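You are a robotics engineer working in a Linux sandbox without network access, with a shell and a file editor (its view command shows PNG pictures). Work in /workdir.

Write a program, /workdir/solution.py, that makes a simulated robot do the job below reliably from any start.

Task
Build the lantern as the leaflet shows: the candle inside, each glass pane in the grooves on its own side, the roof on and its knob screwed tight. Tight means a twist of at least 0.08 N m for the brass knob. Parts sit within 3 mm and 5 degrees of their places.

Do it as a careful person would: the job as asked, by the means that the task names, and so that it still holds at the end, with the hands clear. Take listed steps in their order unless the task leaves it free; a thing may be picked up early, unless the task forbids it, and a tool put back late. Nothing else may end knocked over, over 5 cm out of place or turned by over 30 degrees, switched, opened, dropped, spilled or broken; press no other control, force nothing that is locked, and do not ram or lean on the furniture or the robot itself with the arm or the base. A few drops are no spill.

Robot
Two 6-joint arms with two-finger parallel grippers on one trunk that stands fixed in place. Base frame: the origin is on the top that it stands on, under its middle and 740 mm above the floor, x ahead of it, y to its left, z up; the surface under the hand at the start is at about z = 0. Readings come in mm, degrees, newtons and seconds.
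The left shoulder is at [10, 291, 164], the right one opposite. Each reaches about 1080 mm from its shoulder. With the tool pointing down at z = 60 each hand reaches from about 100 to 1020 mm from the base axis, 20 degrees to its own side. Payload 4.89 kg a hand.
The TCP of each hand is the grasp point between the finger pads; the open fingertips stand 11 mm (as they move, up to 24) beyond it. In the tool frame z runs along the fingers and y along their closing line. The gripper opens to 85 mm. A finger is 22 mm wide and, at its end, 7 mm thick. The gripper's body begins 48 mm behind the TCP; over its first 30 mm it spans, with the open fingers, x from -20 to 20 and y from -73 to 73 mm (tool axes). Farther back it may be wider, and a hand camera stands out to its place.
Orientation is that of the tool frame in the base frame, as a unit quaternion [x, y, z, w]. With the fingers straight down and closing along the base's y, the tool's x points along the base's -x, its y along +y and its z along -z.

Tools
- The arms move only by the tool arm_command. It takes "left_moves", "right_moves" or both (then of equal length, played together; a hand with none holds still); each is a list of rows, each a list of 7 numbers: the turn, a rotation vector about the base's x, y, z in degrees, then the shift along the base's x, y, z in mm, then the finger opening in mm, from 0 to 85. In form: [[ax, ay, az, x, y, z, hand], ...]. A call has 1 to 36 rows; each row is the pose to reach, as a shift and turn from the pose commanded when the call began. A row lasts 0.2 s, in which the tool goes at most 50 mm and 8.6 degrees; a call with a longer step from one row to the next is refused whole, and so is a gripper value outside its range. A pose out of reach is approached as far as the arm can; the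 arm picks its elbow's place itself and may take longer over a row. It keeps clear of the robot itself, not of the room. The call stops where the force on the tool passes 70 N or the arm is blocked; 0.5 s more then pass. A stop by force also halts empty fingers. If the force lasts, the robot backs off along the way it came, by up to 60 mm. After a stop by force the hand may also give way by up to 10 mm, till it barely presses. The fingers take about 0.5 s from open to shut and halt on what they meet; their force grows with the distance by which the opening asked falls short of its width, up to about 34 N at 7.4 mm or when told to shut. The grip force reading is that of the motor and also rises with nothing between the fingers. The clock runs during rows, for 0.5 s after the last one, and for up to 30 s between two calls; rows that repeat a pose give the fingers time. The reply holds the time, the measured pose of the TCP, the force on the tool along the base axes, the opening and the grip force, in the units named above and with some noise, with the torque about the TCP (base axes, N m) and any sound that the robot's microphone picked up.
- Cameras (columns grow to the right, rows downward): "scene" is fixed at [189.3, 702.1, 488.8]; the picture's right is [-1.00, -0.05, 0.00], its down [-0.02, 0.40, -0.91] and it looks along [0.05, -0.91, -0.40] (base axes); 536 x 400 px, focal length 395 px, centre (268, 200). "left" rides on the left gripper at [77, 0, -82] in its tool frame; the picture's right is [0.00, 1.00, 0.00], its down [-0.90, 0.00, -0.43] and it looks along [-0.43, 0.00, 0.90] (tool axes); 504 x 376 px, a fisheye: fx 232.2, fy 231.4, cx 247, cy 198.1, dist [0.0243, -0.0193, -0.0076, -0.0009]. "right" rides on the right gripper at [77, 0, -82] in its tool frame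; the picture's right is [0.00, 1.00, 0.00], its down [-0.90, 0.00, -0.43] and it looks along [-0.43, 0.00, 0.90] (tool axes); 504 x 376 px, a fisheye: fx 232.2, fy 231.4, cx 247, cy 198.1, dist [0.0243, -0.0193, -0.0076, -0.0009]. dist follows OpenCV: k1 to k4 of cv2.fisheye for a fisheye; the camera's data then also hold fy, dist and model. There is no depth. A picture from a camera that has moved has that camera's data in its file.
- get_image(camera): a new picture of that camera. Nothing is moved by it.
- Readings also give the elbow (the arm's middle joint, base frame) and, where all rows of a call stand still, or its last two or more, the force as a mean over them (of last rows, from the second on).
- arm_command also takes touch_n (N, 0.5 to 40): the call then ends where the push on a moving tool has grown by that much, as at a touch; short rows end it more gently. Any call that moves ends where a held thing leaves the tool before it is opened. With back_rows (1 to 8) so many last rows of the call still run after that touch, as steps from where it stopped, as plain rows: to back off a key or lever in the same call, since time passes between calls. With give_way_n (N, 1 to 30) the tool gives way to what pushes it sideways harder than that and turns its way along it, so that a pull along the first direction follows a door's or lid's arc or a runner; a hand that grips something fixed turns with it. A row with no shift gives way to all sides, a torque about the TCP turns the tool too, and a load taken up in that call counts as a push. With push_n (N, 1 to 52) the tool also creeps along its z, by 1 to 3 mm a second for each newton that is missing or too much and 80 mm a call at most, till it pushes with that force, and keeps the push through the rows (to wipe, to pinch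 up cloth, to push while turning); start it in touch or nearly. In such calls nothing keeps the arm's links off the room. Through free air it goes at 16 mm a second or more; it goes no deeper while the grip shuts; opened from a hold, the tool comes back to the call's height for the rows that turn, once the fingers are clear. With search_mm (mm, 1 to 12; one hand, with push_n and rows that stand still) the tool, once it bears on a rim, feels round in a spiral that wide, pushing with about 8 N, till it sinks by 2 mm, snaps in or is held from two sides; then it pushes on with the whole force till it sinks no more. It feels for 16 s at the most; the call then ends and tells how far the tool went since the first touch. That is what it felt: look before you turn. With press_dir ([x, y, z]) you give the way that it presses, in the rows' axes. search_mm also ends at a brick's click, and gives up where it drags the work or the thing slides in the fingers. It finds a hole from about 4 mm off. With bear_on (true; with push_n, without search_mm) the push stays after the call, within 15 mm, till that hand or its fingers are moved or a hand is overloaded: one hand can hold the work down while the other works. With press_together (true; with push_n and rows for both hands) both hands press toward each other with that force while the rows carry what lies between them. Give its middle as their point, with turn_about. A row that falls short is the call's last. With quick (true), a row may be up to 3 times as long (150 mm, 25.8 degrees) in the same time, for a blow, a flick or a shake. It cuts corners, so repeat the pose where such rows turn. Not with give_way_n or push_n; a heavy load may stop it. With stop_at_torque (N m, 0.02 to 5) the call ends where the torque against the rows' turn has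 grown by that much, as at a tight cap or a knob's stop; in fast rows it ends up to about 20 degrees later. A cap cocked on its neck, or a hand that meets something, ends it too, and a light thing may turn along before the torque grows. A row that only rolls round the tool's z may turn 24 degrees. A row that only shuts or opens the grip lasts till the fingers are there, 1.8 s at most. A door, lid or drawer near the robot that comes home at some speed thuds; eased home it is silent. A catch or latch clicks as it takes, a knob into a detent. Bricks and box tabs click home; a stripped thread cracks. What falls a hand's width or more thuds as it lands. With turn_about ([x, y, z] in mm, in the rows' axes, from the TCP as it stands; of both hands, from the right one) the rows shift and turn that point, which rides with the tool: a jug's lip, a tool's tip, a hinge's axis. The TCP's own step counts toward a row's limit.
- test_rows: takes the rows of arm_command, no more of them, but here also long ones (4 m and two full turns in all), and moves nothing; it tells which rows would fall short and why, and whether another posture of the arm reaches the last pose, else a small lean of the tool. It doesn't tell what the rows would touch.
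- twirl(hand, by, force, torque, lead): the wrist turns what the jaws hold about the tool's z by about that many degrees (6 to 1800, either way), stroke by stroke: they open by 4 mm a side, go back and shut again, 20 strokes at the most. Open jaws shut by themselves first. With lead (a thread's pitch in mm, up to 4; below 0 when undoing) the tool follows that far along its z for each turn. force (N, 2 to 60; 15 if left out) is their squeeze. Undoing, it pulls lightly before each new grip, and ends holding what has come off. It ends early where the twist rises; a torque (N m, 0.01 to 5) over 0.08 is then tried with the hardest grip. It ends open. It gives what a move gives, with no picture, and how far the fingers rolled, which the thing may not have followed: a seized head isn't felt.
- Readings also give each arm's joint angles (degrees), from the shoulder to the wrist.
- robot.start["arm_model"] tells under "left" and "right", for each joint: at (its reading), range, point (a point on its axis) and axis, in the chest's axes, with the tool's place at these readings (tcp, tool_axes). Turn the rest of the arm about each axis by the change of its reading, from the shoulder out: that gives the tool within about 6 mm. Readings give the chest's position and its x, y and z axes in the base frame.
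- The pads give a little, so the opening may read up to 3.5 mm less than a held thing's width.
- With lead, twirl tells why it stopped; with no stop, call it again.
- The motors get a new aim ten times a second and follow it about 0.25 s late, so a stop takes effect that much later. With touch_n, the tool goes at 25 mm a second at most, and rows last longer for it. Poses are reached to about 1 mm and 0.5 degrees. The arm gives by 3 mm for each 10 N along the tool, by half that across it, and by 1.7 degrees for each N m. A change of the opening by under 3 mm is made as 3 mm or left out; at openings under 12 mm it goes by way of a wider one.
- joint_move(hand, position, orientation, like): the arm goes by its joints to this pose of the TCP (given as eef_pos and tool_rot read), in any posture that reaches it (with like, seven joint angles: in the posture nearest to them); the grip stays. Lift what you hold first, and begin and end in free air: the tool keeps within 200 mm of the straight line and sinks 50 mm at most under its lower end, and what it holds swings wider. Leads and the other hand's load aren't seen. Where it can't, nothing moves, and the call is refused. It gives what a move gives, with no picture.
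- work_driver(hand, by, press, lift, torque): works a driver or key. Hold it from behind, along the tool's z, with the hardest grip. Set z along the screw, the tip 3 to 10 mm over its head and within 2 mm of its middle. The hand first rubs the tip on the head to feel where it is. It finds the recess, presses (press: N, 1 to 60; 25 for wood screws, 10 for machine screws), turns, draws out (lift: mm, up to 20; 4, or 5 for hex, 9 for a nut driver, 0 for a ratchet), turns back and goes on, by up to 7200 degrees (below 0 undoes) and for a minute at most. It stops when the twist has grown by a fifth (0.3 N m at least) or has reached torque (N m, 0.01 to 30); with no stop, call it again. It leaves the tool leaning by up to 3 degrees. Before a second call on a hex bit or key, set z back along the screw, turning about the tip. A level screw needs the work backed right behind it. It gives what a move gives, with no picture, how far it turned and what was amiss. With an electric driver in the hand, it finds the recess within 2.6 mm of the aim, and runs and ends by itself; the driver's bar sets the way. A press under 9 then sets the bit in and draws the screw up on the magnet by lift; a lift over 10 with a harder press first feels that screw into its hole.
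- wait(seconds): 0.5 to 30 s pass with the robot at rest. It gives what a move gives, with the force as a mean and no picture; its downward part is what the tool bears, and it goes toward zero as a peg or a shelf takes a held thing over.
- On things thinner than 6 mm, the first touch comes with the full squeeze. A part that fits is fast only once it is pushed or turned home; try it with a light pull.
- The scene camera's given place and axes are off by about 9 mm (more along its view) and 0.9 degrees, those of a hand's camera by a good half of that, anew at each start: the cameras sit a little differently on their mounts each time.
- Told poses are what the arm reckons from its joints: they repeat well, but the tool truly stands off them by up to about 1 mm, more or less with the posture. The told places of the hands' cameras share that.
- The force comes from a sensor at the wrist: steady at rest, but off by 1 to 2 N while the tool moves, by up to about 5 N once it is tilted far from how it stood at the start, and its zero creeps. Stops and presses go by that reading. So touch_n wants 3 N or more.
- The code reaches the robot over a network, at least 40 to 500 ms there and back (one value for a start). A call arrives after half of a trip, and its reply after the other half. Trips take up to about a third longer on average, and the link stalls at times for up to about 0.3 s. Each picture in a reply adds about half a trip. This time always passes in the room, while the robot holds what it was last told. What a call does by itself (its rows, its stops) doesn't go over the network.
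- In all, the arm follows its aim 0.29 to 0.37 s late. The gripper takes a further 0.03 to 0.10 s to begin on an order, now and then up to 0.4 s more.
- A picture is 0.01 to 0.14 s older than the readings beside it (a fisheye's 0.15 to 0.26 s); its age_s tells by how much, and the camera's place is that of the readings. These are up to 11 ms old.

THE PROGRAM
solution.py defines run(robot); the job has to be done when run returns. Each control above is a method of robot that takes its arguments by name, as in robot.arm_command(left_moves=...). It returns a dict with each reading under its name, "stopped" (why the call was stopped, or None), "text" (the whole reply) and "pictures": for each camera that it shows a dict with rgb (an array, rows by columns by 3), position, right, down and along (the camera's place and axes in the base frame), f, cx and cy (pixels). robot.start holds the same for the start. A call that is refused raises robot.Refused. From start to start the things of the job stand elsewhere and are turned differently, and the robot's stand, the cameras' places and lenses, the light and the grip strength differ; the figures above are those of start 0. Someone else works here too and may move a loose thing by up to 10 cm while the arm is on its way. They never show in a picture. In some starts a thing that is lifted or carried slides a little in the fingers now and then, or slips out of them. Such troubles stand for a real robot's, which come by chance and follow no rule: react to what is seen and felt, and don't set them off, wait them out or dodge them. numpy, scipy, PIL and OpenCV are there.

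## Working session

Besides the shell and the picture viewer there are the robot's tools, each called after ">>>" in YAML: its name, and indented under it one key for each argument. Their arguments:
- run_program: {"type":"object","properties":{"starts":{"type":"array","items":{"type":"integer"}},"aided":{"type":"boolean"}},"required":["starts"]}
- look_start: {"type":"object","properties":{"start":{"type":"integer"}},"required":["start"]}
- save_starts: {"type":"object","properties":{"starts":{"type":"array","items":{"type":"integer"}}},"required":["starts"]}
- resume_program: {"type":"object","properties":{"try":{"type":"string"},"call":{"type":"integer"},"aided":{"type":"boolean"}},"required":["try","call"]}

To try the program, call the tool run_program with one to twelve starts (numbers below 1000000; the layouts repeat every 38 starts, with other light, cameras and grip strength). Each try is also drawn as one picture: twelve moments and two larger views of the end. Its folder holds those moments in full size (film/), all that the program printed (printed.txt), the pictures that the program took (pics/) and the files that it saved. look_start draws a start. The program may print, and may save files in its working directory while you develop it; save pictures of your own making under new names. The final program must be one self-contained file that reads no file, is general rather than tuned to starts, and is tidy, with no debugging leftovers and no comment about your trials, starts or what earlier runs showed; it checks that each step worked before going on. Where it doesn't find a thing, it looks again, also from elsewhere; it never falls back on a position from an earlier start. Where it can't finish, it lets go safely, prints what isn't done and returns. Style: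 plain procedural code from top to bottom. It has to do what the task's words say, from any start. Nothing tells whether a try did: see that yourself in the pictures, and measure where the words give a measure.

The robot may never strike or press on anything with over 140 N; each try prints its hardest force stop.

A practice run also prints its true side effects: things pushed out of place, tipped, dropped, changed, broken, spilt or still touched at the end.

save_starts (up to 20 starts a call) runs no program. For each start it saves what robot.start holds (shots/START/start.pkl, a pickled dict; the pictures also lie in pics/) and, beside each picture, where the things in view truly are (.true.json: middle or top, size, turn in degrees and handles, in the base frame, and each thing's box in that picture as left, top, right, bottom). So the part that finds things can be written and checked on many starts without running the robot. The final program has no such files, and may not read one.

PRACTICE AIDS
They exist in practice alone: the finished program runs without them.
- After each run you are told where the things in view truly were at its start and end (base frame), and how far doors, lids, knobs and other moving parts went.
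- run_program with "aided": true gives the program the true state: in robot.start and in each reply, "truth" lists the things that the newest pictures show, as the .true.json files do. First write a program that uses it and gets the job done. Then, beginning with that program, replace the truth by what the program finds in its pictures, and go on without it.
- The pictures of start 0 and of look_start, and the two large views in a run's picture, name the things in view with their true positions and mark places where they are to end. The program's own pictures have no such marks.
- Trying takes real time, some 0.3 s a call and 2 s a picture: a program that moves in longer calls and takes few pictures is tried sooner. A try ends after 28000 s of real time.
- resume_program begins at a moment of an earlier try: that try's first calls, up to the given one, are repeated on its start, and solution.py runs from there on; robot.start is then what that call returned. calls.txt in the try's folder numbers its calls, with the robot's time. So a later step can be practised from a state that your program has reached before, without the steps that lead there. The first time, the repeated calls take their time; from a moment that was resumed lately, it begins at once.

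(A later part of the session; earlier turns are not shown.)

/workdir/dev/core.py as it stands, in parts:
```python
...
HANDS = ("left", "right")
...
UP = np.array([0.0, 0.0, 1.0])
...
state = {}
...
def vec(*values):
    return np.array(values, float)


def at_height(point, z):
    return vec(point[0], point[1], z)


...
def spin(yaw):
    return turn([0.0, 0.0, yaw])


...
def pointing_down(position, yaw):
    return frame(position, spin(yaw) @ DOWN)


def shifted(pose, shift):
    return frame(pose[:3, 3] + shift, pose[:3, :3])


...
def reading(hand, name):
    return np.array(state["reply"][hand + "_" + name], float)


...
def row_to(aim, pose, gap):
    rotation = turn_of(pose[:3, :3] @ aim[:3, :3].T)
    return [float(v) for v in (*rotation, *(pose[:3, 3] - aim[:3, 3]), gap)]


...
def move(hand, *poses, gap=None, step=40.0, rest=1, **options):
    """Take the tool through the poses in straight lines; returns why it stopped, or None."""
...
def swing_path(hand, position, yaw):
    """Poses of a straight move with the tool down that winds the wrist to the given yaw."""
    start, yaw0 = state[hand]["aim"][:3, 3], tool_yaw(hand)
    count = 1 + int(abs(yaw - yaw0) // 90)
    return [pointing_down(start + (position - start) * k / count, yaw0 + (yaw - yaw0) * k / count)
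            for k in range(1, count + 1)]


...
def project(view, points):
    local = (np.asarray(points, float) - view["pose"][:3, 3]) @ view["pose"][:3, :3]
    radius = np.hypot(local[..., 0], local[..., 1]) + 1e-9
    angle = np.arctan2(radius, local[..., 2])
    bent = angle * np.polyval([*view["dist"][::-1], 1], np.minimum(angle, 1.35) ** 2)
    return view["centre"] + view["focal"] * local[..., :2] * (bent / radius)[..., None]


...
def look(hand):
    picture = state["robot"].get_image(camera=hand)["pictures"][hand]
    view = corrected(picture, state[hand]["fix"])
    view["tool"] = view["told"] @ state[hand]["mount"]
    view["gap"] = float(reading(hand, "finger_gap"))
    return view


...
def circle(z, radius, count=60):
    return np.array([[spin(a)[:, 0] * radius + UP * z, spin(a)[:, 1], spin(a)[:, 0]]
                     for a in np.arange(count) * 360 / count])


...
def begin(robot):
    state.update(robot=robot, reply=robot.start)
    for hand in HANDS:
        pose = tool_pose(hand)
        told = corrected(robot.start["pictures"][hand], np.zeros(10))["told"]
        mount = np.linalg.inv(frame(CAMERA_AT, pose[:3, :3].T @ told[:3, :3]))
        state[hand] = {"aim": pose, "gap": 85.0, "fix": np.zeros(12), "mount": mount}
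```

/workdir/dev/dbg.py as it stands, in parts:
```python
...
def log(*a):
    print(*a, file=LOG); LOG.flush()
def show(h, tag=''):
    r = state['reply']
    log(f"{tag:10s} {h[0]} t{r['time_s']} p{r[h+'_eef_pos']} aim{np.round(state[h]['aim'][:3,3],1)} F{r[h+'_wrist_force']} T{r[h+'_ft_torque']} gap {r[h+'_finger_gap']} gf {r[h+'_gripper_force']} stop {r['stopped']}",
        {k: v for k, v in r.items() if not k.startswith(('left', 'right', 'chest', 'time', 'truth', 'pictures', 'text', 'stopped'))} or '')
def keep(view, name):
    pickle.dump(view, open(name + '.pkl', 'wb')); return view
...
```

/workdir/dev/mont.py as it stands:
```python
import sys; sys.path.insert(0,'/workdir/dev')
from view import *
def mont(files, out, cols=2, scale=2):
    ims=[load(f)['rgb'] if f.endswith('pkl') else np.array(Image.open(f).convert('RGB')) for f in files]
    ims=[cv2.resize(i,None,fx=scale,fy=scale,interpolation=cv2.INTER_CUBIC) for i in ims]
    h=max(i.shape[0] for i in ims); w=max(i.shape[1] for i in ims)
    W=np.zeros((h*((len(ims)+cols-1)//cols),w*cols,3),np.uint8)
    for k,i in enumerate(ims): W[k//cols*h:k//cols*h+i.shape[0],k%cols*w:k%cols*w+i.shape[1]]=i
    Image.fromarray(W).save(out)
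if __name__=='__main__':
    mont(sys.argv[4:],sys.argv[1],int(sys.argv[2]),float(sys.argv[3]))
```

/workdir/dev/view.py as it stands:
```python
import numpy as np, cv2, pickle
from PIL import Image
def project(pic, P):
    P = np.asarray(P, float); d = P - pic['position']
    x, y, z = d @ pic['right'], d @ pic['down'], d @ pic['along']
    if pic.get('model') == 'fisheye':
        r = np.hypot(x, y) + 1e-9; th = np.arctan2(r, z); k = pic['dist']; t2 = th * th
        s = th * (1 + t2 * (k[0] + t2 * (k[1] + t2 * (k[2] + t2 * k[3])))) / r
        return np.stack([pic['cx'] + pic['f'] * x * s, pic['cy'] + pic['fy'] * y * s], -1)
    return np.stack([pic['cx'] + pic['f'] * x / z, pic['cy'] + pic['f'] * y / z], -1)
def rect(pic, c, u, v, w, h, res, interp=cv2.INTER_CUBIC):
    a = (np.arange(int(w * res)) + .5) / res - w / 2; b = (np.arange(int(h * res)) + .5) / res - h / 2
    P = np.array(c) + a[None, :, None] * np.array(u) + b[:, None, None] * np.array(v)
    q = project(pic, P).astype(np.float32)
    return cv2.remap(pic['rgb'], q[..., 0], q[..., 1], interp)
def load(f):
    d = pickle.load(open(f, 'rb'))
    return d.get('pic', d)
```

```bash
cd /workdir && cut -c1-200 runs/009_start10/log.txt | grep -v "^z2[0-2]\|^z160"; R=runs/009_start10; python3 dev/mont.py tmp/a.png 3 1.3 $R/pane0_0.pkl $R/pane0_at.pkl $R/pane0_grip.pkl $R/pane1_0.pkl $R/pane1_1.pkl $R/pane1_at.pkl $R/pane1_over.pkl $R/pane1_in.pkl $R/pane3_done.pkl
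```

```text
look       r t248.4 p[219.3, 182.6, 275.5] aim[219.3 182.6 275.5] F[0.4, -0.2, -0.2] T[0.02, 0.05, 0.0] gap 29.9 gf 0.0 stop None 
look       r t249.4 p[219.2, 182.6, 273.2] aim[219.2 182.6 273.2] F[1.0, -0.1, -0.1] T[0.02, 0.13, 0.01] gap 29.9 gf 0.1 stop None 
look       r t250.4 p[219.2, 182.6, 273.3] aim[219.2 182.6 273.3] F[0.6, 0.0, -0.1] T[0.0, 0.08, 0.0] gap 29.9 gf 0.1 stop None 
at pane    r t251.4 p[219.2, 182.6, 273.3] aim[219.2 182.6 273.3] F[0.8, -0.2, 0.0] T[0.03, 0.1, 0.0] gap 29.9 gf 0.1 stop None 
grip       r t253.0 p[219.2, 182.6, 273.3] aim[219.2 182.6 273.3] F[0.9, -0.1, 0.2] T[0.02, 0.12, 0.0] gap 0.0 gf 21.7 stop None 
out        r t254.0 p[219.2, 182.6, 273.3] aim[219.2 182.6 273.3] F[0.8, 0.2, 0.0] T[-0.02, 0.11, 0.0] gap 0.0 gf 21.4 stop None 
over       r t261.7 p[306.0, -6.5, 240.6] aim[306.2  -6.8 241. ] F[0.3, 0.1, 0.2] T[0.0, 0.03, 0.01] gap 0.0 gf 21.7 stop None 
z238       r t263.3 p[305.9, -6.8, 237.3] aim[306.2  -6.8 238. ] F[0.4, 0.1, 0.2] T[-0.01, 0.05, 0.0] gap 0.0 gf 21.4 stop None 
z236       r t264.8 p[306.0, -6.6, 235.0] aim[306.2  -6.8 236. ] F[0.4, -0.1, 0.4] T[0.03, 0.05, 0.0] gap 0.0 gf 21.2 stop None 
z234       r t266.2 p[306.2, -6.7, 233.5] aim[306.2  -6.8 234. ] F[0.4, -0.2, 0.6] T[0.03, 0.04, 0.01] gap 0.0 gf 21.3 stop None 
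z232       r t267.7 p[305.9, -6.7, 231.2] aim[306.2  -6.8 232. ] F[0.7, -0.3, 0.3] T[0.04, 0.1, 0.01] gap 0.0 gf 22.0 stop None 
z130       r t281.4 p[305.9, -6.7, 130.0] aim[306.2  -6.8 130. ] F[0.3, 0.0, 0.0] T[0.01, 0.04, 0.0] gap 0.0 gf 22.1 stop None 
down       r t283.9 p[305.6, -6.7, 111.4] aim[306.2  -6.8 112. ] F[0.3, -0.3, 0.1] T[0.04, 0.04, 0.0] gap 0.0 gf 21.2 stop None 
look       r t291.2 p[390.8, 363.1, 159.7] aim[391.2 362.8 160. ] F[0.5, -0.3, -0.2] T[0.05, 0.07, 0.0] gap 29.9 gf 0.0 stop None 
look       r t292.6 p[360.7, 365.7, 159.8] aim[361.3 365.4 160. ] F[0.9, -0.2, -0.2] T[0.03, 0.11, -0.01] gap 29.9 gf 0.1 stop None 
look       r t294.3 p[384.9, 303.8, 160.0] aim[386. 303. 160.] F[0.5, 0.4, 0.3] T[-0.05, 0.06, 0.0] gap 29.9 gf 0.1 stop None 
at pane    r t295.9 p[385.8, 303.3, 107.5] aim[386. 303. 108.] F[0.9, -0.1, 0.1] T[0.01, 0.11, 0.01] gap 29.9 gf 0.0 stop None 
grip       r t297.7 p[385.9, 303.3, 107.6] aim[386. 303. 108.] F[1.4, -0.1, 0.4] T[-0.01, 0.02, -0.01] gap 2.9 gf 21.6 stop None 
out        r t300.1 p[385.6, 303.4, 129.7] aim[386. 303. 130.] F[0.5, -0.2, -1.0] T[0.03, 0.07, -0.01] gap 2.9 gf 21.6 stop None 
over       r t306.9 p[269.7, 46.1, 240.9] aim[270.4  45.8 241. ] F[0.6, 0.0, -0.3] T[0.01, 0.08, 0.01] gap 2.9 gf 21.5 stop None 
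z238       r t308.6 p[269.6, 46.2, 237.6] aim[270.4  45.8 238. ] F[0.9, -0.1, -0.2] T[0.02, 0.12, 0.01] gap 2.9 gf 21.9 stop None 
z236       r t310.1 p[269.4, 46.0, 235.4] aim[270.4  45.8 236. ] F[0.9, -0.1, -0.1] T[0.01, 0.12, 0.01] gap 2.9 gf 22.1 stop None 
z234       r t311.8 p[269.6, 46.0, 234.3] aim[270.4  45.8 234. ] F[0.7, -0.1, -0.5] T[0.02, 0.09, 0.0] gap 2.9 gf 22.1 stop None 
z232       r t313.3 p[269.7, 45.9, 231.7] aim[270.4  45.8 232. ] F[0.4, -0.3, -0.3] T[0.05, 0.05, 0.0] gap 2.9 gf 22.0 stop None 
z130       r t327.0 p[270.0, 46.1, 129.2] aim[270.4  45.8 130. ] F[0.7, -0.2, -0.1] T[0.01, 0.08, 0.0] gap 2.9 gf 22.2 stop None 
down       r t328.8 p[270.2, 45.9, 123.7] aim[270.2  45.9 123.7] F[0.9, -0.1, 1.2] T[0.01, 0.11, 0.01] gap 2.9 gf 21.8 stop stopped in row 6 (right hand): the force on the tool changed by as much as w
look       r t335.2 p[247.2, 219.7, 259.7] aim[247.2 219.7 259.7] F[0.9, -0.2, -0.3] T[0.03, 0.1, 0.0] gap 29.9 gf 0.1 stop None 
look       r t336.2 p[247.2, 219.7, 259.6] aim[247.2 219.7 259.6] F[1.0, 0.0, 0.1] T[0.0, 0.13, 0.0] gap 29.9 gf 0.0 stop None 
look       r t337.3 p[247.2, 219.7, 259.7] aim[247.2 219.7 259.7] F[0.8, -0.2, -0.2] T[0.02, 0.1, -0.01] gap 29.9 gf 0.0 stop None 
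at pane    r t338.3 p[247.2, 219.7, 259.7] aim[247.2 219.7 259.7] F[1.1, -0.2, 0.0] T[0.02, 0.13, -0.01] gap 29.9 gf 0.0 stop None 
grip       r t339.9 p[247.2, 219.7, 259.6] aim[247.2 219.7 259.7] F[1.0, 0.0, -0.3] T[0.0, 0.12, -0.01] gap 0.0 gf 21.8 stop None 
out        r t340.9 p[247.2, 219.7, 259.6] aim[247.2 219.7 259.6] F[1.0, -0.2, -0.2] T[0.03, 0.12, -0.01] gap 0.0 gf 21.0 stop None 
over       r t347.9 p[217.5, 10.3, 241.7] aim[217.8  10.  241. ] F[0.3, -0.1, 0.4] T[0.02, 0.03, 0.0] gap 0.0 gf 22.1 stop None 
z238       r t349.5 p[217.5, 10.2, 238.5] aim[217.8  10.  238. ] F[0.2, -0.4, 0.3] T[0.06, 0.02, 0.01] gap 0.0 gf 22.0 stop None 
z236       r t351.0 p[217.2, 10.4, 236.4] aim[217.8  10.  236. ] F[0.3, -0.2, 0.4] T[0.04, 0.04, 0.01] gap 0.0 gf 21.5 stop None 
z234       r t352.4 p[217.3, 10.1, 234.6] aim[217.8  10.  234. ] F[0.6, 0.0, 0.3] T[0.0, 0.08, 0.0] gap 0.0 gf 22.3 stop None 
z232       r t353.9 p[217.4, 10.2, 232.4] aim[217.8  10.  232. ] F[0.0, -0.2, 0.7] T[0.03, 0.0, 0.0] gap 0.0 gf 21.8 stop None 
z130       r t367.6 p[217.3, 9.8, 130.3] aim[217.8  10.  130. ] F[0.5, -0.5, 0.8] T[0.08, 0.06, 0.01] gap 0.0 gf 21.2 stop None 
down       r t370.1 p[217.3, 10.0, 111.8] aim[217.8  10.  112. ] F[0.9, -0.1, 0.6] T[0.01, 0.11, 0.0] gap 0.0 gf 21.9 stop None 
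look       r t377.3 p[382.3, 249.2, 160.1] aim[383.2 248.8 160. ] F[0.5, -0.6, -0.1] T[0.09, 0.06, 0.0] gap 29.9 gf 0.0 stop None 
look       r t378.7 p[353.1, 251.2, 160.2] aim[353.3 251.4 160. ] F[0.7, -0.2, -0.2] T[0.02, 0.08, 0.0] gap 29.9 gf 0.2 stop None 
look       r t380.2 p[377.0, 189.3, 159.8] aim[378. 189. 160.] F[0.4, 0.3, 0.2] T[-0.04, 0.05, 0.0] gap 29.9 gf 0.0 stop None 
at pane    r t382.0 p[377.5, 189.1, 108.3] aim[378. 189. 108.] F[0.6, -0.4, 0.1] T[0.06, 0.06, 0.0] gap 29.9 gf 0.0 stop None 
grip       r t383.6 p[377.3, 189.1, 108.4] aim[378. 189. 108.] F[-0.2, -0.3, 0.4] T[0.06, 0.13, 0.03] gap 2.9 gf 22.4 stop None 
out        r t385.9 p[377.1, 188.8, 130.4] aim[378. 189. 130.] F[0.4, -0.2, -1.5] T[0.04, 0.05, -0.01] gap 2.9 gf 21.4 stop None 
over       r t392.7 p[253.1, -42.2, 241.4] aim[253.6 -42.6 241. ] F[0.3, -0.3, -0.4] T[0.03, 0.04, 0.0] gap 2.9 gf 22.3 stop None 
z238       r t394.3 p[253.0, -42.2, 238.2] aim[253.6 -42.6 238. ] F[0.7, -0.6, -0.3] T[0.1, 0.09, 0.0] gap 2.9 gf 21.5 stop None 
z236       r t395.8 p[252.9, -42.4, 235.9] aim[253.6 -42.6 236. ] F[0.4, -0.4, -0.3] T[0.06, 0.05, 0.0] gap 2.9 gf 22.1 stop None 
z234       r t397.2 p[253.1, -42.4, 234.3] aim[253.6 -42.6 234. ] F[0.6, -0.5, -0.5] T[0.08, 0.08, 0.0] gap 2.9 gf 21.7 stop None 
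z232       r t398.7 p[252.8, -42.2, 232.0] aim[253.6 -42.6 232. ] F[0.4, -0.2, -0.1] T[0.03, 0.05, 0.01] gap 2.9 gf 22.1 stop None 
z130       r t412.4 p[253.6, -42.3, 130.7] aim[253.6 -42.6 130. ] F[0.4, -0.4, -0.3] T[0.04, 0.06, 0.01] gap 2.9 gf 22.3 stop None 
down       r t414.0 p[253.7, -42.7, 124.2] aim[253.7 -42.7 124.2] F[0.5, -0.3, 0.4] T[0.05, 0.07, 0.0] gap 2.9 gf 22.1 stop stopped in row 5 (right hand): the force on the tool changed by as much as w
```

View /workdir/tmp/a.png

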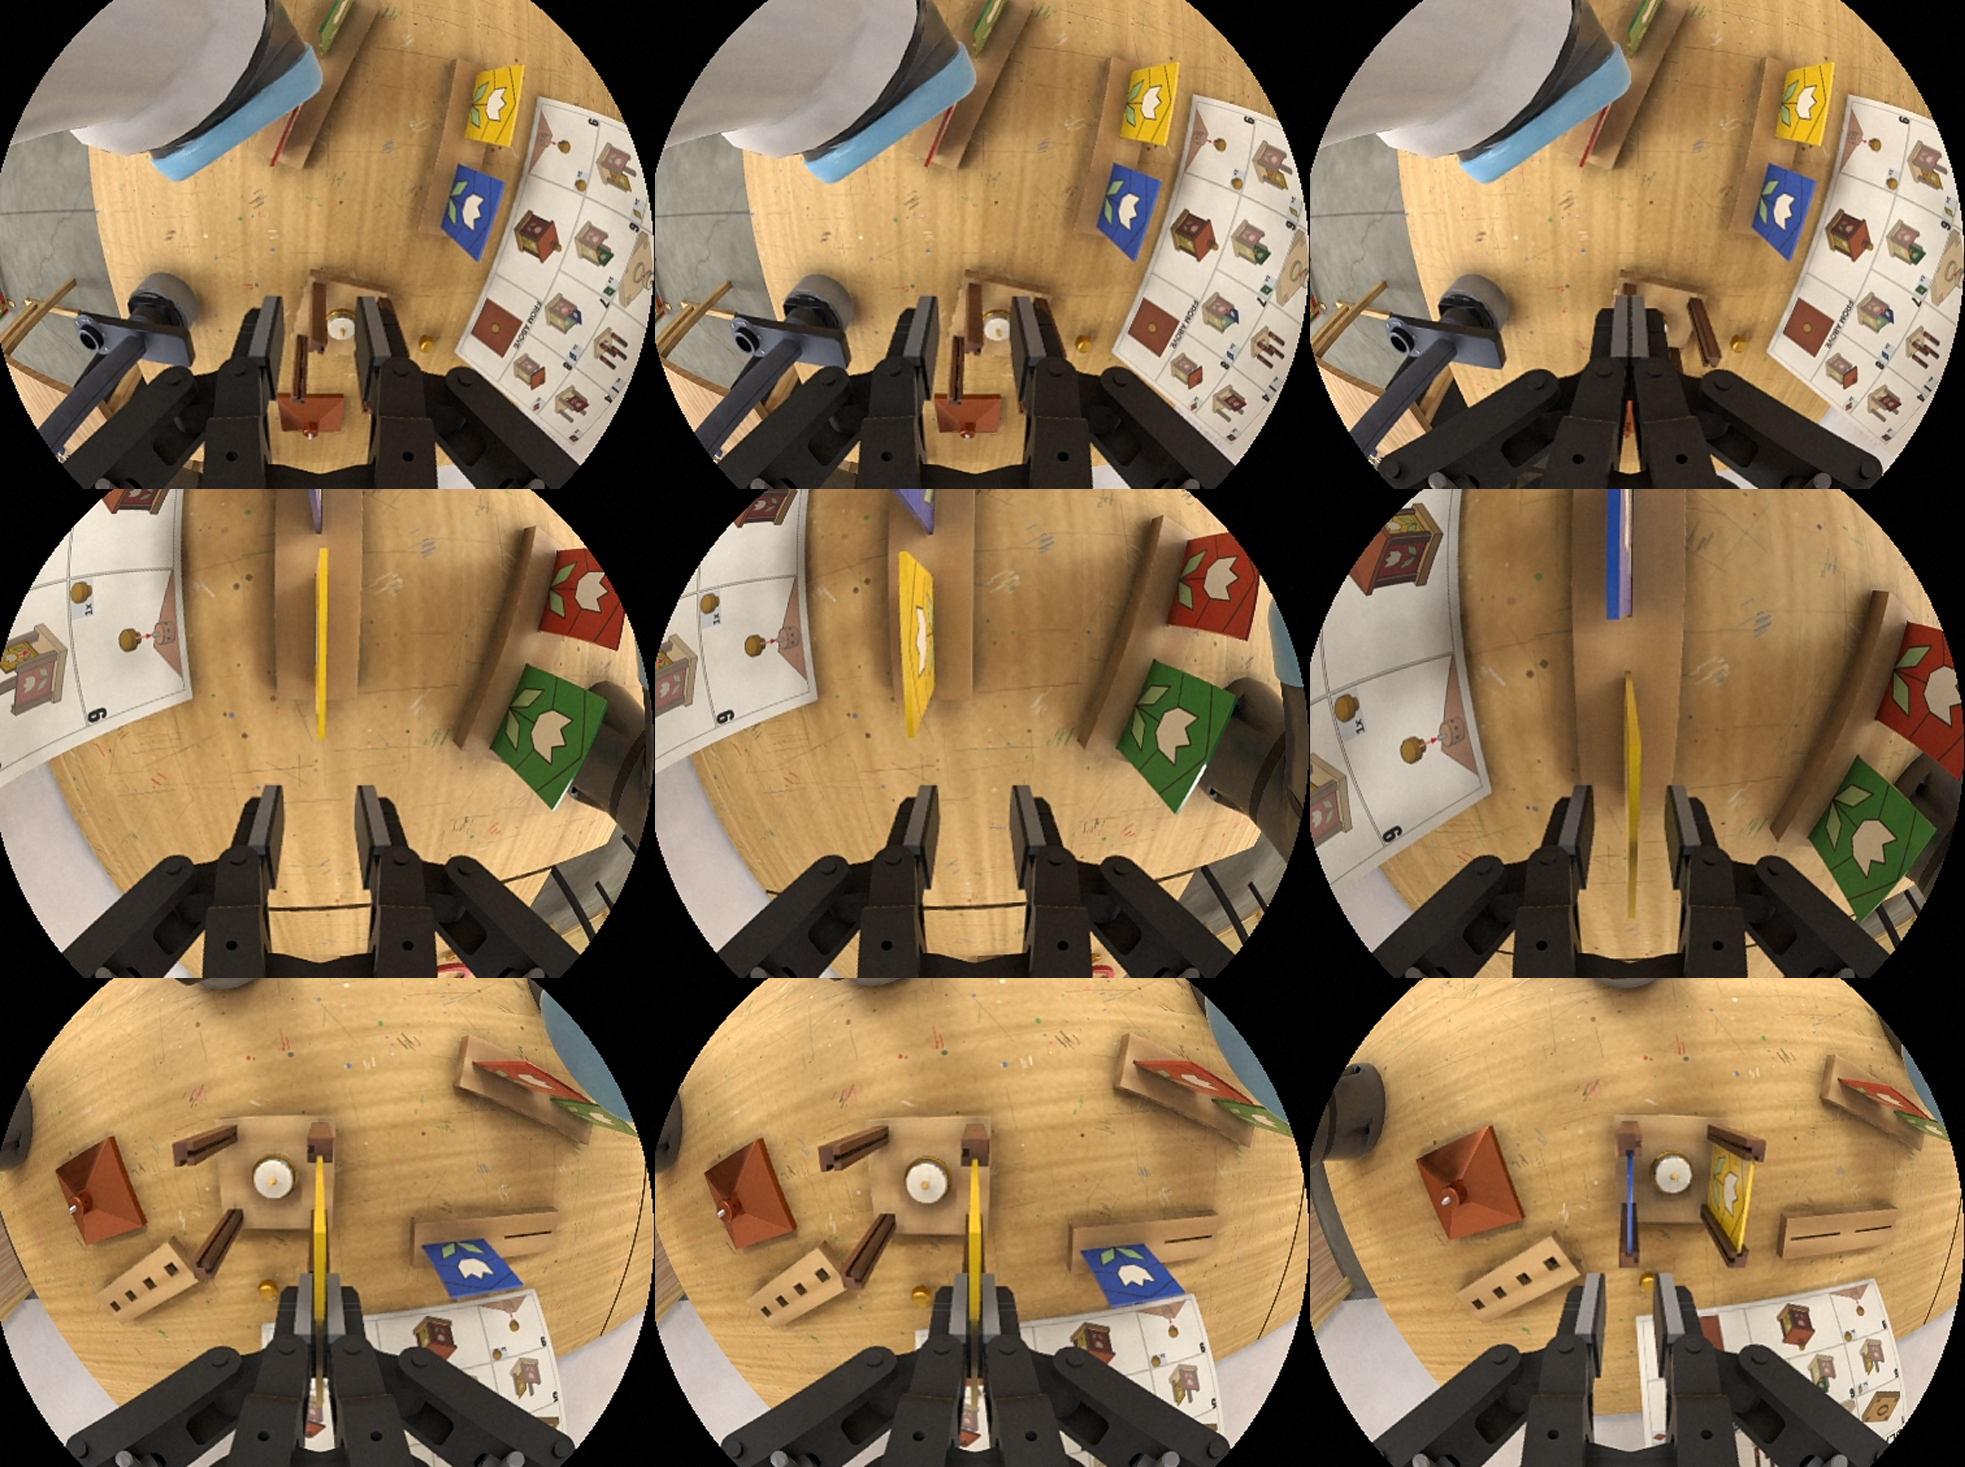

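```bash
cd /workdir
python3 - <<'E'
import pickle,json
for s in (0,13):
    d=pickle.load(open(f'shots/{s}/start.pkl','rb'))
    m=d['arm_model']
    for h in m:
        print(h, m[h] if not isinstance(m[h],dict) else '')
        if isinstance(m[h],dict):
            for k,v in m[h].items():
                if isinstance(v,list) and isinstance(v[0],dict):
                    for j in v: print('  ',j)
                else: print('  ',k,v)
    print([k for k in d])
    break
E
```

```text
left 
   at [21.09, 20.64, 0.0, 76.93, 97.59, 89.98, 21.08]
   range [[-170.0, 170.0], [-95.0, 112.0], [0.0, 0.0], [2.0, 164.0], [-66.0, 273.0], [-170.0, 170.0], [-175.0, 175.0]]
   point [[60.0, 420.0, 0.0], [10.3, 291.2, 0.0], [10.3, 291.2, 0.0], [197.2, 359.6, 397.8], [559.8, 219.8, 346.1], [514.1, 101.3, 346.1], [607.4, 65.2, 246.2]]
   axis [[0.0, 0.0, -1.0], [0.3598, 0.933, 0.0], [0.0, 0.0, 0.0], [0.3598, 0.933, 0.0], [-0.3598, -0.933, 0.0], [0.933, -0.3598, 0.0004], [-0.0002, 0.0004, 1.0]]
   slides [False, False, False, False, False, False, False]
   tcp [607.5, 65.2, 104.1]
   tool_axes [[-1.0, 0.0002, -0.0002], [0.0002, 1.0, -0.0004], [0.0002, -0.0004, -1.0]]
right 
   at [-6.88, -7.25, 0.0, 96.94, 89.67, 89.99, -6.87]
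   range [[-170.0, 170.0], [-95.0, 112.0], [0.0, 0.0], [2.0, 164.0], [-66.0, 273.0], [-170.0, 170.0], [-175.0, 175.0]]
   point [[60.0, -420.0, 0.0], [76.5, -283.0, 0.0], [76.5, -283.0, 0.0], [7.6, -406.6, 421.6], [396.8, -453.6, 423.8], [412.0, -327.5, 423.8], [511.2, -339.4, 323.7]]
   axis [[0.0, 0.0, 1.0], [0.1198, 0.9928, 0.0], [0.0, 0.0, 0.0], [0.1198, 0.9928, 0.0], [-0.1198, -0.9928, 0.0], [-0.9928, 0.1198, 0.0004], [-0.0003, 0.0002, -1.0]]
   slides [False, False, False, False, False, False, False]
   tcp [511.2, -339.4, 181.7]
   tool_axes [[-1.0, 0.0002, 0.0003], [0.0002, 1.0, 0.0002], [-0.0003, 0.0002, -1.0]]
['stopped', 'text', 'time_s', 'left_eef_pos', 'left_tool_rot', 'left_wrist_force', 'left_ft_torque', 'left_finger_gap', 'left_gripper_force', 'left_joint angles', 'left_elbow', 'right_eef_pos', 'right_tool_rot', 'right_wrist_force', 'right_ft_torque', 'right_finger_gap', 'right_gripper_force', 'right_joint angles', 'right_elbow', 'chest position', 'chest axes', 'pictures', 'arm_model']
```

```bash
cd /workdir && cat > dev/e4.py <<'E'
def run(robot):
    begin(robot)
    for h in HANDS: move(h, shifted(state[h]['aim'], UP * (380 - state[h]['aim'][2, 3])))
    move('left', pointing_down(vec(330, 150, 400), 0)); show('left')
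    move('left', pointing_down(vec(188, 167, 640), 0)); show('left'); log(reading('left', 'joint angles'), reading('left', 'elbow'))
    h = 'right'
    move(h, pointing_down(vec(300, -100, 330), 0))
    for k, (p, y) in enumerate((((230, 0, 250), 0), ((200, -100, 200), -30), ((200, 100, 200), 30), ((150, 0, 400), 90))):
        move(h, *swing_path(h, vec(*p), y), rest=2); keep(look(h), f'stand{k}'); show(h)
    move(h, *swing_path(h, vec(300, -100, 330), 0))
    first = True
    for gap in (40, 85):
      for az in (-60, -30, 0, 30, 60):
        out = []
        for rel in (-90, 90, 180):
            yaw = az + rel
            if yaw > 150: yaw -= 360
            res = []
            for z in (29,):
                poses = [pointing_down(vec(260, 0, 200), yaw / 2), pointing_down(at_height(spin(az) @ vec(200, 0, 0), z), yaw)] + [pointing_down(at_height(spin(az) @ vec(r, 0, 0), z), yaw) for r in range(160, 59, -4)]
                r = robot.test_rows(right_moves=[row_to(state[h]['aim'], p, gap) for p in poses])
                if first: log(r); first = False
                log(gap, az, rel, r['text'][:230].replace('\n', ' '))
E
cat dev/core.py dev/dbg.py dev/e4.py > solution.py
```

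```text
(no output)
```

>>> run_program:
  starts: [28]

```text
start 28: the program ran to its end; ended at 35 s after 44 calls; force stops 0; side effects: none; picture: runs/010_start28/film.png
truly, at the start (base frame, mm): lantern base middle [319.0, -15.0, 15.0], turned -1.0 degrees; grooved post middle [339.0, -141.0, 71.0], turned 102.0 degrees; grooved post middle [349.0, -188.0, 71.0], turned -168.0 degrees; grooved post middle [359.0, -235.0, 71.0], turned 102.0 degrees; grooved post middle [370.0, -282.0, 71.0], turned -168.0 degrees; battery candle middle [277.0, 123.0, 17.0], turned 23.0 degrees; glass pane middle [243.0, 233.0, 60.0], turned -85.0 degrees; glass pane middle [351.0, 310.0, 60.0], turned -88.0 degrees; glass pane middle [233.0, 346.0, 60.0], turned -85.0 degrees; glass pane middle [358.0, 196.0, 60.0], turned -88.0 degrees; copper roof middle [181.0, -247.0, 32.0], turned -143.0 degrees; brass knob middle [102.0, 0.0, 13.0], turned 112.0 degrees; lantern leaflet middle [538.0, 76.0, 133.0], turned -89.0 degrees; pane holder middle [355.0, 253.0, 10.0], turned -88.0 degrees; post holder middle [354.0, -212.0, 11.0], turned -78.0 degrees; pane holder middle [237.0, 289.0, 10.0], turned -85.0 degrees
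truly, at the end (base frame, mm): lantern base middle [319.0, -15.0, 15.0], turned -1.0 degrees; grooved post middle [339.0, -141.0, 71.0], turned 102.0 degrees; grooved post middle [349.0, -188.0, 71.0], turned -168.0 degrees; grooved post middle [359.0, -235.0, 71.0], turned 102.0 degrees; grooved post middle [370.0, -282.0, 71.0], turned -168.0 degrees; battery candle middle [277.0, 123.0, 17.0], turned 23.0 degrees; glass pane middle [243.0, 233.0, 60.0], turned -85.0 degrees; glass pane middle [351.0, 310.0, 60.0], turned -88.0 degrees; glass pane middle [233.0, 346.0, 60.0], turned -85.0 degrees; glass pane middle [358.0, 196.0, 60.0], turned -88.0 degrees; copper roof middle [181.0, -247.0, 32.0], turned -143.0 degrees; brass knob middle [102.0, 0.0, 13.0], turned 112.0 degrees; post holder middle [354.0, -212.0, 11.0], turned -78.0 degrees; lantern leaflet middle [538.0, 76.0, 133.0], turned -89.0 degrees
```

```bash
cd /workdir && cut -c1-330 runs/010_start28/log.txt; R=runs/010_start28; python3 dev/mont.py tmp/a.png 3 1.3 $R/stand0.pkl $R/stand1.pkl $R/stand2.pkl $R/stand3.pkl $R/film/11*.png shots/28/pics/000_scene.png
```

```text
           l t5.4 p[329.8, 149.8, 400.1] aim[330. 150. 400.] F[0.2, 0.1, 0.5] T[0.0, 0.04, 0.0] gap 85.3 gf 0.1 stop None 
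           l t7.9 p[188.3, 167.3, 639.8] aim[188. 167. 640.] F[0.1, -0.1, 0.2] T[0.02, 0.03, -0.02] gap 85.3 gf 0.0 stop None 
[ 34.9 -13.3   0.   52.4  39.2  90.   34.9] [-24.  469.9 578. ]
           r t13.2 p[229.9, 0.1, 249.5] aim[230.   0. 250.] F[0.3, -0.5, 0.2] T[0.07, 0.02, 0.03] gap 85.3 gf 0.0 stop None 
           r t15.7 p[199.9, -99.6, 199.5] aim[ 200. -100.  200.] F[0.0, 0.6, -0.1] T[-0.08, 0.0, 0.01] gap 85.3 gf 0.1 stop None 
           r t19.0 p[200.1, 100.3, 199.6] aim[200. 100. 200.] F[0.3, -0.1, 0.0] T[0.03, 0.04, 0.01] gap 85.3 gf 0.1 stop None 
           r t22.3 p[150.4, 0.4, 400.1] aim[150.   0. 400.] F[0.2, 0.2, -0.7] T[-0.03, 0.04, 0.0] gap 85.3 gf 0.1 stop None 
{'stopped': None, 'text': 'right hand would fall short: row 2, 3, 4, 5, 6, 7, 8, 9, 10, 11, 12, 13, 14, 15, 16, 17, 18, 19, 20, 21, 22, 23, 24, 25, 26, 27, 28 (row 2: joint 6 at its end (1 is at the shoulder); short by 86.0 mm and 23.0 degrees; no clear posture reaches the last pose from here)', 'right hand would fall short': 'r
40 -60 -90 right hand would fall short: row 2, 3, 4, 5, 6, 7, 8, 9, 10, 11, 12, 13, 14, 15, 16, 17, 18, 19, 20, 21, 22, 23, 24, 25, 26, 27, 28 (row 2: joint 6 at its end (1 is at the shoulder); short by 86.0 mm and 23.0 degrees; no clear pos
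40 -60 90 right hand would fall short: row 16, 17, 18, 19, 20, 21, 22, 23, 24, 25, 26, 27, 28 (row 16: the arm would meet the robot's body; short by 3.0 mm and 0.0 degrees; no clear posture reaches the last pose from here)
40 -60 180 right hand would fall short: row 26, 27, 28 (row 26: the arm would meet the robot's body; short by 4.0 mm and 0.0 degrees; no clear posture reaches the last pose from here; it does with the tool turned by [4.0, 14.0, 0.0] degrees 
40 -30 -90 right hand would fall short: row 7, 8, 9, 10, 11, 12, 13, 14, 15, 16, 17, 18, 19, 20, 21, 22, 23, 24, 25, 26, 27, 28 (row 7: joint 6 at its end (1 is at the shoulder); short by 6.0 mm and 1.0 degrees; no clear posture reaches the 
40 -30 90 right hand would fall short: row 16, 17, 18, 19, 20, 21, 22, 23, 24, 25, 26, 27, 28 (row 16: the arm would meet the robot's body; short by 3.0 mm and 0.0 degrees; no clear posture reaches the last pose from here)
40 -30 180 right hand would fall short: row 27, 28 (row 27: the arm would meet the robot's body; short by 7.0 mm and 0.0 degrees; no clear posture reaches the last pose from here; it does with the tool turned by [-4.0, 14.0, 0.0] degrees abo
40 0 -90 right hand would fall short: row 17, 18, 19, 20, 21, 22, 23, 24, 25, 26, 27, 28 (row 17: the arm would meet the robot's body; short by 7.0 mm and 0.0 degrees; no clear posture reaches the last pose from here)
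40 0 90 right hand would fall short: row 17, 18, 19, 20, 21, 22, 23, 24, 25, 26, 27, 28 (row 17: the arm would meet the robot's body; short by 7.0 mm and 0.0 degrees; no clear posture reaches the last pose from here)
40 0 180 right hand would fall short: row 2, 3, 4, 5, 6, 7, 8, 9, 10, 11, 12, 13, 14, 15, 16, 17, 18, 19, 20, 21, 22, 23, 24, 25, 26, 27, 28 (row 2: joint 6 at its end (1 is at the shoulder); short by 109.0 mm and 54.0 degrees; no clear po
40 30 -90 right hand would fall short: row 17, 18, 19, 20, 21, 22, 23, 24, 25, 26, 27, 28 (row 17: the arm would meet the robot's body; short by 6.0 mm and 0.0 degrees; no clear posture reaches the last pose from here)
40 30 90 right hand would fall short: row 17, 18, 19, 20, 21, 22, 23, 24, 25, 26, 27, 28 (row 17: the arm would meet the robot's body; short by 6.0 mm and 0.0 degrees; no clear posture reaches the last pose from here)
40 30 180 right hand would fall short: row 2, 3, 4, 5, 6, 7, 8, 9, 10, 11, 12, 13, 14, 15, 16, 17, 18, 19, 20, 21, 22, 23, 24, 25, 26, 27, 28 (row 2: joint 6 at its end (1 is at the shoulder); short by 91.0 mm and 32.0 degrees; no clear pos
40 60 -90 right hand would fall short: row 17, 18, 19, 20, 21, 22, 23, 24, 25, 26, 27, 28 (row 17: the arm would meet the robot's body; short by 6.0 mm and 0.0 degrees; no clear posture reaches the last pose from here)
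40 60 90 right hand would fall short: row 17, 18, 19, 20, 21, 22, 23, 24, 25, 26, 27, 28 (row 17: the arm would meet the robot's body; short by 6.0 mm and 0.0 degrees; no clear posture reaches the last pose from here)
40 60 180 right hand would fall short: row 2, 3, 4, 5, 6, 7, 8, 9, 10, 11, 12, 13, 14, 15, 16, 17, 18, 19, 20, 21, 22, 23, 24, 25, 26, 27, 28 (row 2: joint 6 at its end (1 is at the shoulder); short by 62.0 mm and 14.0 degrees; no clear pos
85 -60 -90 right hand would fall short: row 2, 3, 4, 5, 6, 7, 8, 9, 10, 11, 12, 13, 14, 15, 16, 17, 18, 19, 20, 21, 22, 23, 24, 25, 26, 27, 28 (row 2: joint 6 at its end (1 is at the shoulder); short by 86.0 mm and 23.0 degrees; no clear pos
85 -60 90 right hand would fall short: row 16, 17, 18, 19, 20, 21, 22, 23, 24, 25, 26, 27, 28 (row 16: the arm would meet the robot's body; short by 3.0 mm and 0.0 degrees; no clear posture reaches the last pose from here)
85 -60 180 right hand would fall short: row 26, 27, 28 (row 26: the arm would meet the robot's body; short by 4.0 mm and 0.0 degrees; no clear posture reaches the last pose from here; it does with the tool turned by [4.0, 14.0, 0.0] degrees 
85 -30 -90 right hand would fall short: row 7, 8, 9, 10, 11, 12, 13, 14, 15, 16, 17, 18, 19, 20, 21, 22, 23, 24, 25, 26, 27, 28 (row 7: joint 6 at its end (1 is at the shoulder); short by 6.0 mm and 1.0 degrees; no clear posture reaches the 
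85 -30 90 right hand would fall short: row 16, 17, 18, 19, 20, 21, 22, 23, 24, 25, 26, 27, 28 (row 16: the arm would meet the robot's body; short by 3.0 mm and 0.0 degrees; no clear posture reaches the last pose from here)
85 -30 180 right hand would fall short: row 27, 28 (row 27: the arm would meet the robot's body; short by 7.0 mm and 0.0 degrees; no clear posture reaches the last pose from here; it does with the tool turned by [-4.0, 14.0, 0.0] degrees abo
85 0 -90 right hand would fall short: row 17, 18, 19, 20, 21, 22, 23, 24, 25, 26, 27, 28 (row 17: the arm would meet the robot's body; short by 7.0 mm and 0.0 degrees; no clear posture reaches the last pose from here)
85 0 90 right hand would fall short: row 17, 18, 19, 20, 21, 22, 23, 24, 25, 26, 27, 28 (row 17: the arm would meet the robot's body; short by 7.0 mm and 0.0 degrees; no clear posture reaches the last pose from here)
85 0 180 right hand would fall short: row 2, 3, 4, 5, 6, 7, 8, 9, 10, 11, 12, 13, 14, 15, 16, 17, 18, 19, 20, 21, 22, 23, 24, 25, 26, 27, 28 (row 2: joint 6 at its end (1 is at the shoulder); short by 109.0 mm and 54.0 degrees; no clear po
85 30 -90 right hand would fall short: row 17, 18, 19, 20, 21, 22, 23, 24, 25, 26, 27, 28 (row 17: the arm would meet the robot's body; short by 6.0 mm and 0.0 degrees; no clear posture reaches the last pose from here)
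85 30 90 right hand would fall short: row 17, 18, 19, 20, 21, 22, 23, 24, 25, 26, 27, 28 (row 17: the arm would meet the robot's body; short by 6.0 mm and 0.0 degrees; no clear posture reaches the last pose from here)
85 30 180 right hand would fall short: row 2, 3, 4, 5, 6, 7, 8, 9, 10, 11, 12, 13, 14, 15, 16, 17, 18, 19, 20, 21, 22, 23, 24, 25, 26, 27, 28 (row 2: joint 6 at its end (1 is at the shoulder); short by 91.0 mm and 32.0 degrees; no clear pos
85 60 -90 right hand would fall short: row 17, 18, 19, 20, 21, 22, 23, 24, 25, 26, 27, 28 (row 17: the arm would meet the robot's body; short by 6.0 mm and 0.0 degrees; no clear posture reaches the last pose from here)
85 60 90 right hand would fall short: row 17, 18, 19, 20, 21, 22, 23, 24, 25, 26, 27, 28 (row 17: the arm would meet the robot's body; short by 6.0 mm and 0.0 degrees; no clear posture reaches the last pose from here)
85 60 180 right hand would fall short: row 2, 3, 4, 5, 6, 7, 8, 9, 10, 11, 12, 13, 14, 15, 16, 17, 18, 19, 20, 21, 22, 23, 24, 25, 26, 27, 28 (row 2: joint 6 at its end (1 is at the shoulder); short by 62.0 mm and 14.0 degrees; no clear pos
```

View /workdir/tmp/a.png

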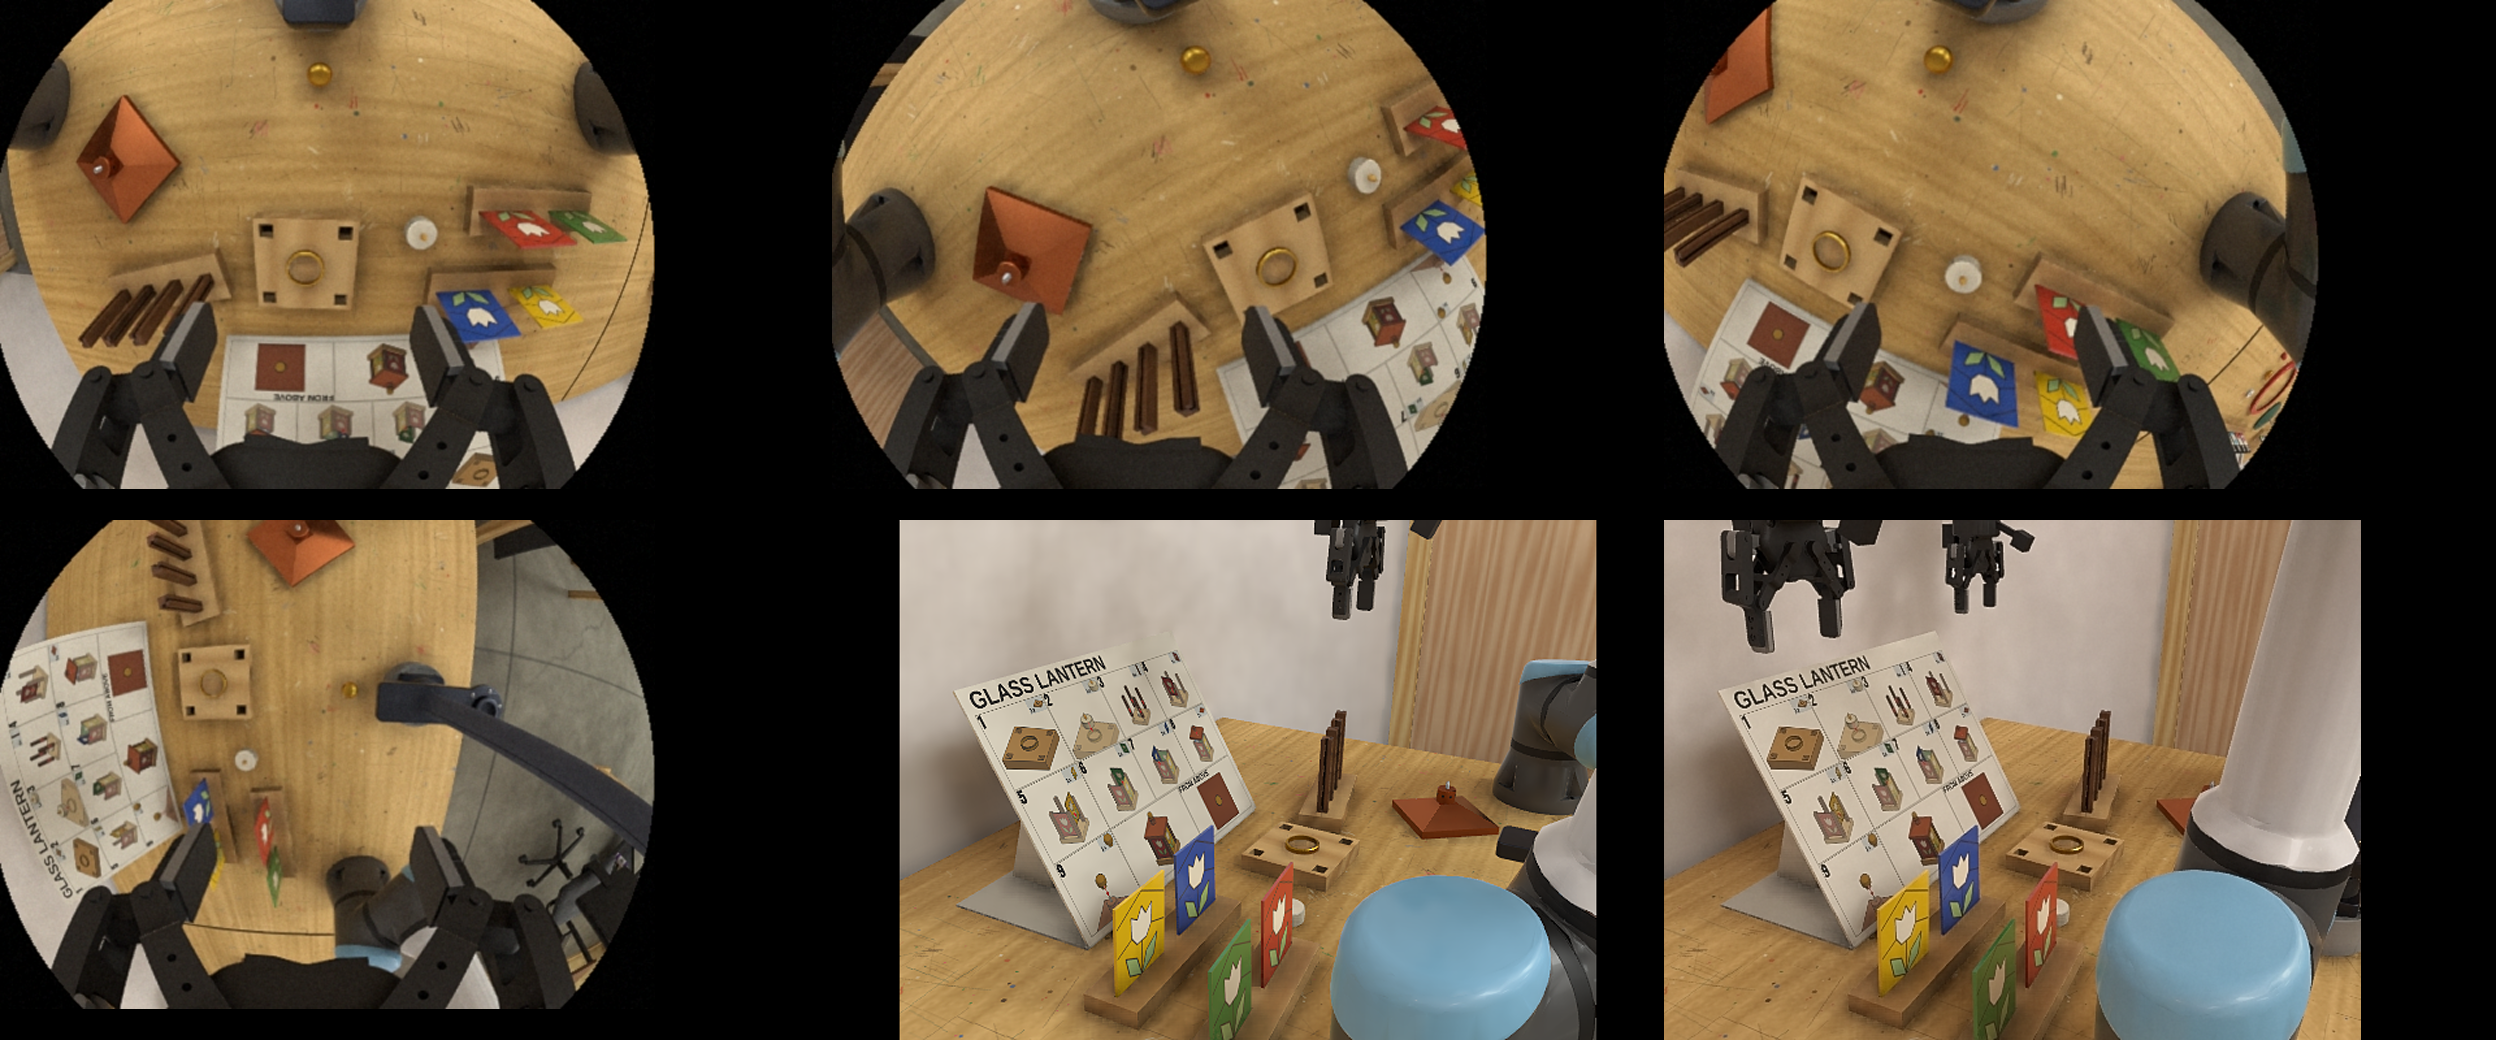

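```bash
cd /workdir && cat > dev/lib.py <<'E'
import sys, pickle, json, glob
sys.path.insert(0, '/workdir/dev')
from core import *
from PIL import Image
np.set_printoptions(suppress=True, linewidth=200, precision=2)
def ld(f): return pickle.load(open(f, 'rb'))
def save(im, name='a'): Image.fromarray(np.clip(im, 0, 255).astype(np.uint8)).save(f'/workdir/tmp/{name}.png')
def tile(ims, cols):
    ims = [i if i.ndim == 3 else np.dstack([i] * 3) for i in ims]
    h = max(i.shape[0] for i in ims); w = max(i.shape[1] for i in ims)
    W = np.zeros((h * ((len(ims) + cols - 1) // cols), w * cols, 3), np.uint8)
    for k, i in enumerate(ims): W[k // cols * h:k // cols * h + i.shape[0], k % cols * w:k % cols * w + i.shape[1]] = np.clip(i, 0, 255)
    return W
def zoom(view, centre, half, s=6, pts=(), colour=(0, 255, 0)):
    c = np.round(project(view, centre)).astype(int)
    M = np.array([[s, 0, (half - c[0]) * s], [0, s, (half - c[1]) * s]], float)
    im = cv2.warpAffine(view['rgb'], M, (2 * half * s, 2 * half * s), flags=cv2.INTER_CUBIC)
    for p in (project(view, pts) if len(pts) else []):
        q = M @ np.r_[p, 1]
        if abs(q).max() < 1e4: cv2.circle(im, tuple(np.round(q * 16).astype(int)), 16, colour, -1, cv2.LINE_AA, 4)
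    return im
def things(s):
    seen = {}
    for f in glob.glob(f'/workdir/shots/{s}/pics/*.true.json'):
        d = json.load(open(f))
        for t in (d if isinstance(d, list) else d.get('things', d)):
            seen[(t['name'], tuple(t['centre']))] = t
    return [t for k, t in sorted(seen.items())]
E
python3 - <<'E'
import sys; sys.path.insert(0,'dev')
from lib import *
vs=[ld(f'runs/010_start28/stand{k}.pkl') for k in (0,3)]+[ld('runs/009_start10/pane0_0.pkl'),ld('runs/009_start10/pane2_0.pkl')]
def box(x0,x1,y,z0,z1):
    P=[]
    for z in (z0,z1):
        for t in np.linspace(0,1,30):
            P+= [(x0+(x1-x0)*t,y,z),(x0+(x1-x0)*t,-y,z),(x1,-y+2*y*t,z)]
    return np.array(P)
P=np.r_[box(-40,70,22,110,130),circle(0,50)[:,0]]
save(tile([zoom(v,vec(10,0,90),80,5,P) for v in vs],2))
E
```

```text
(no output)
```

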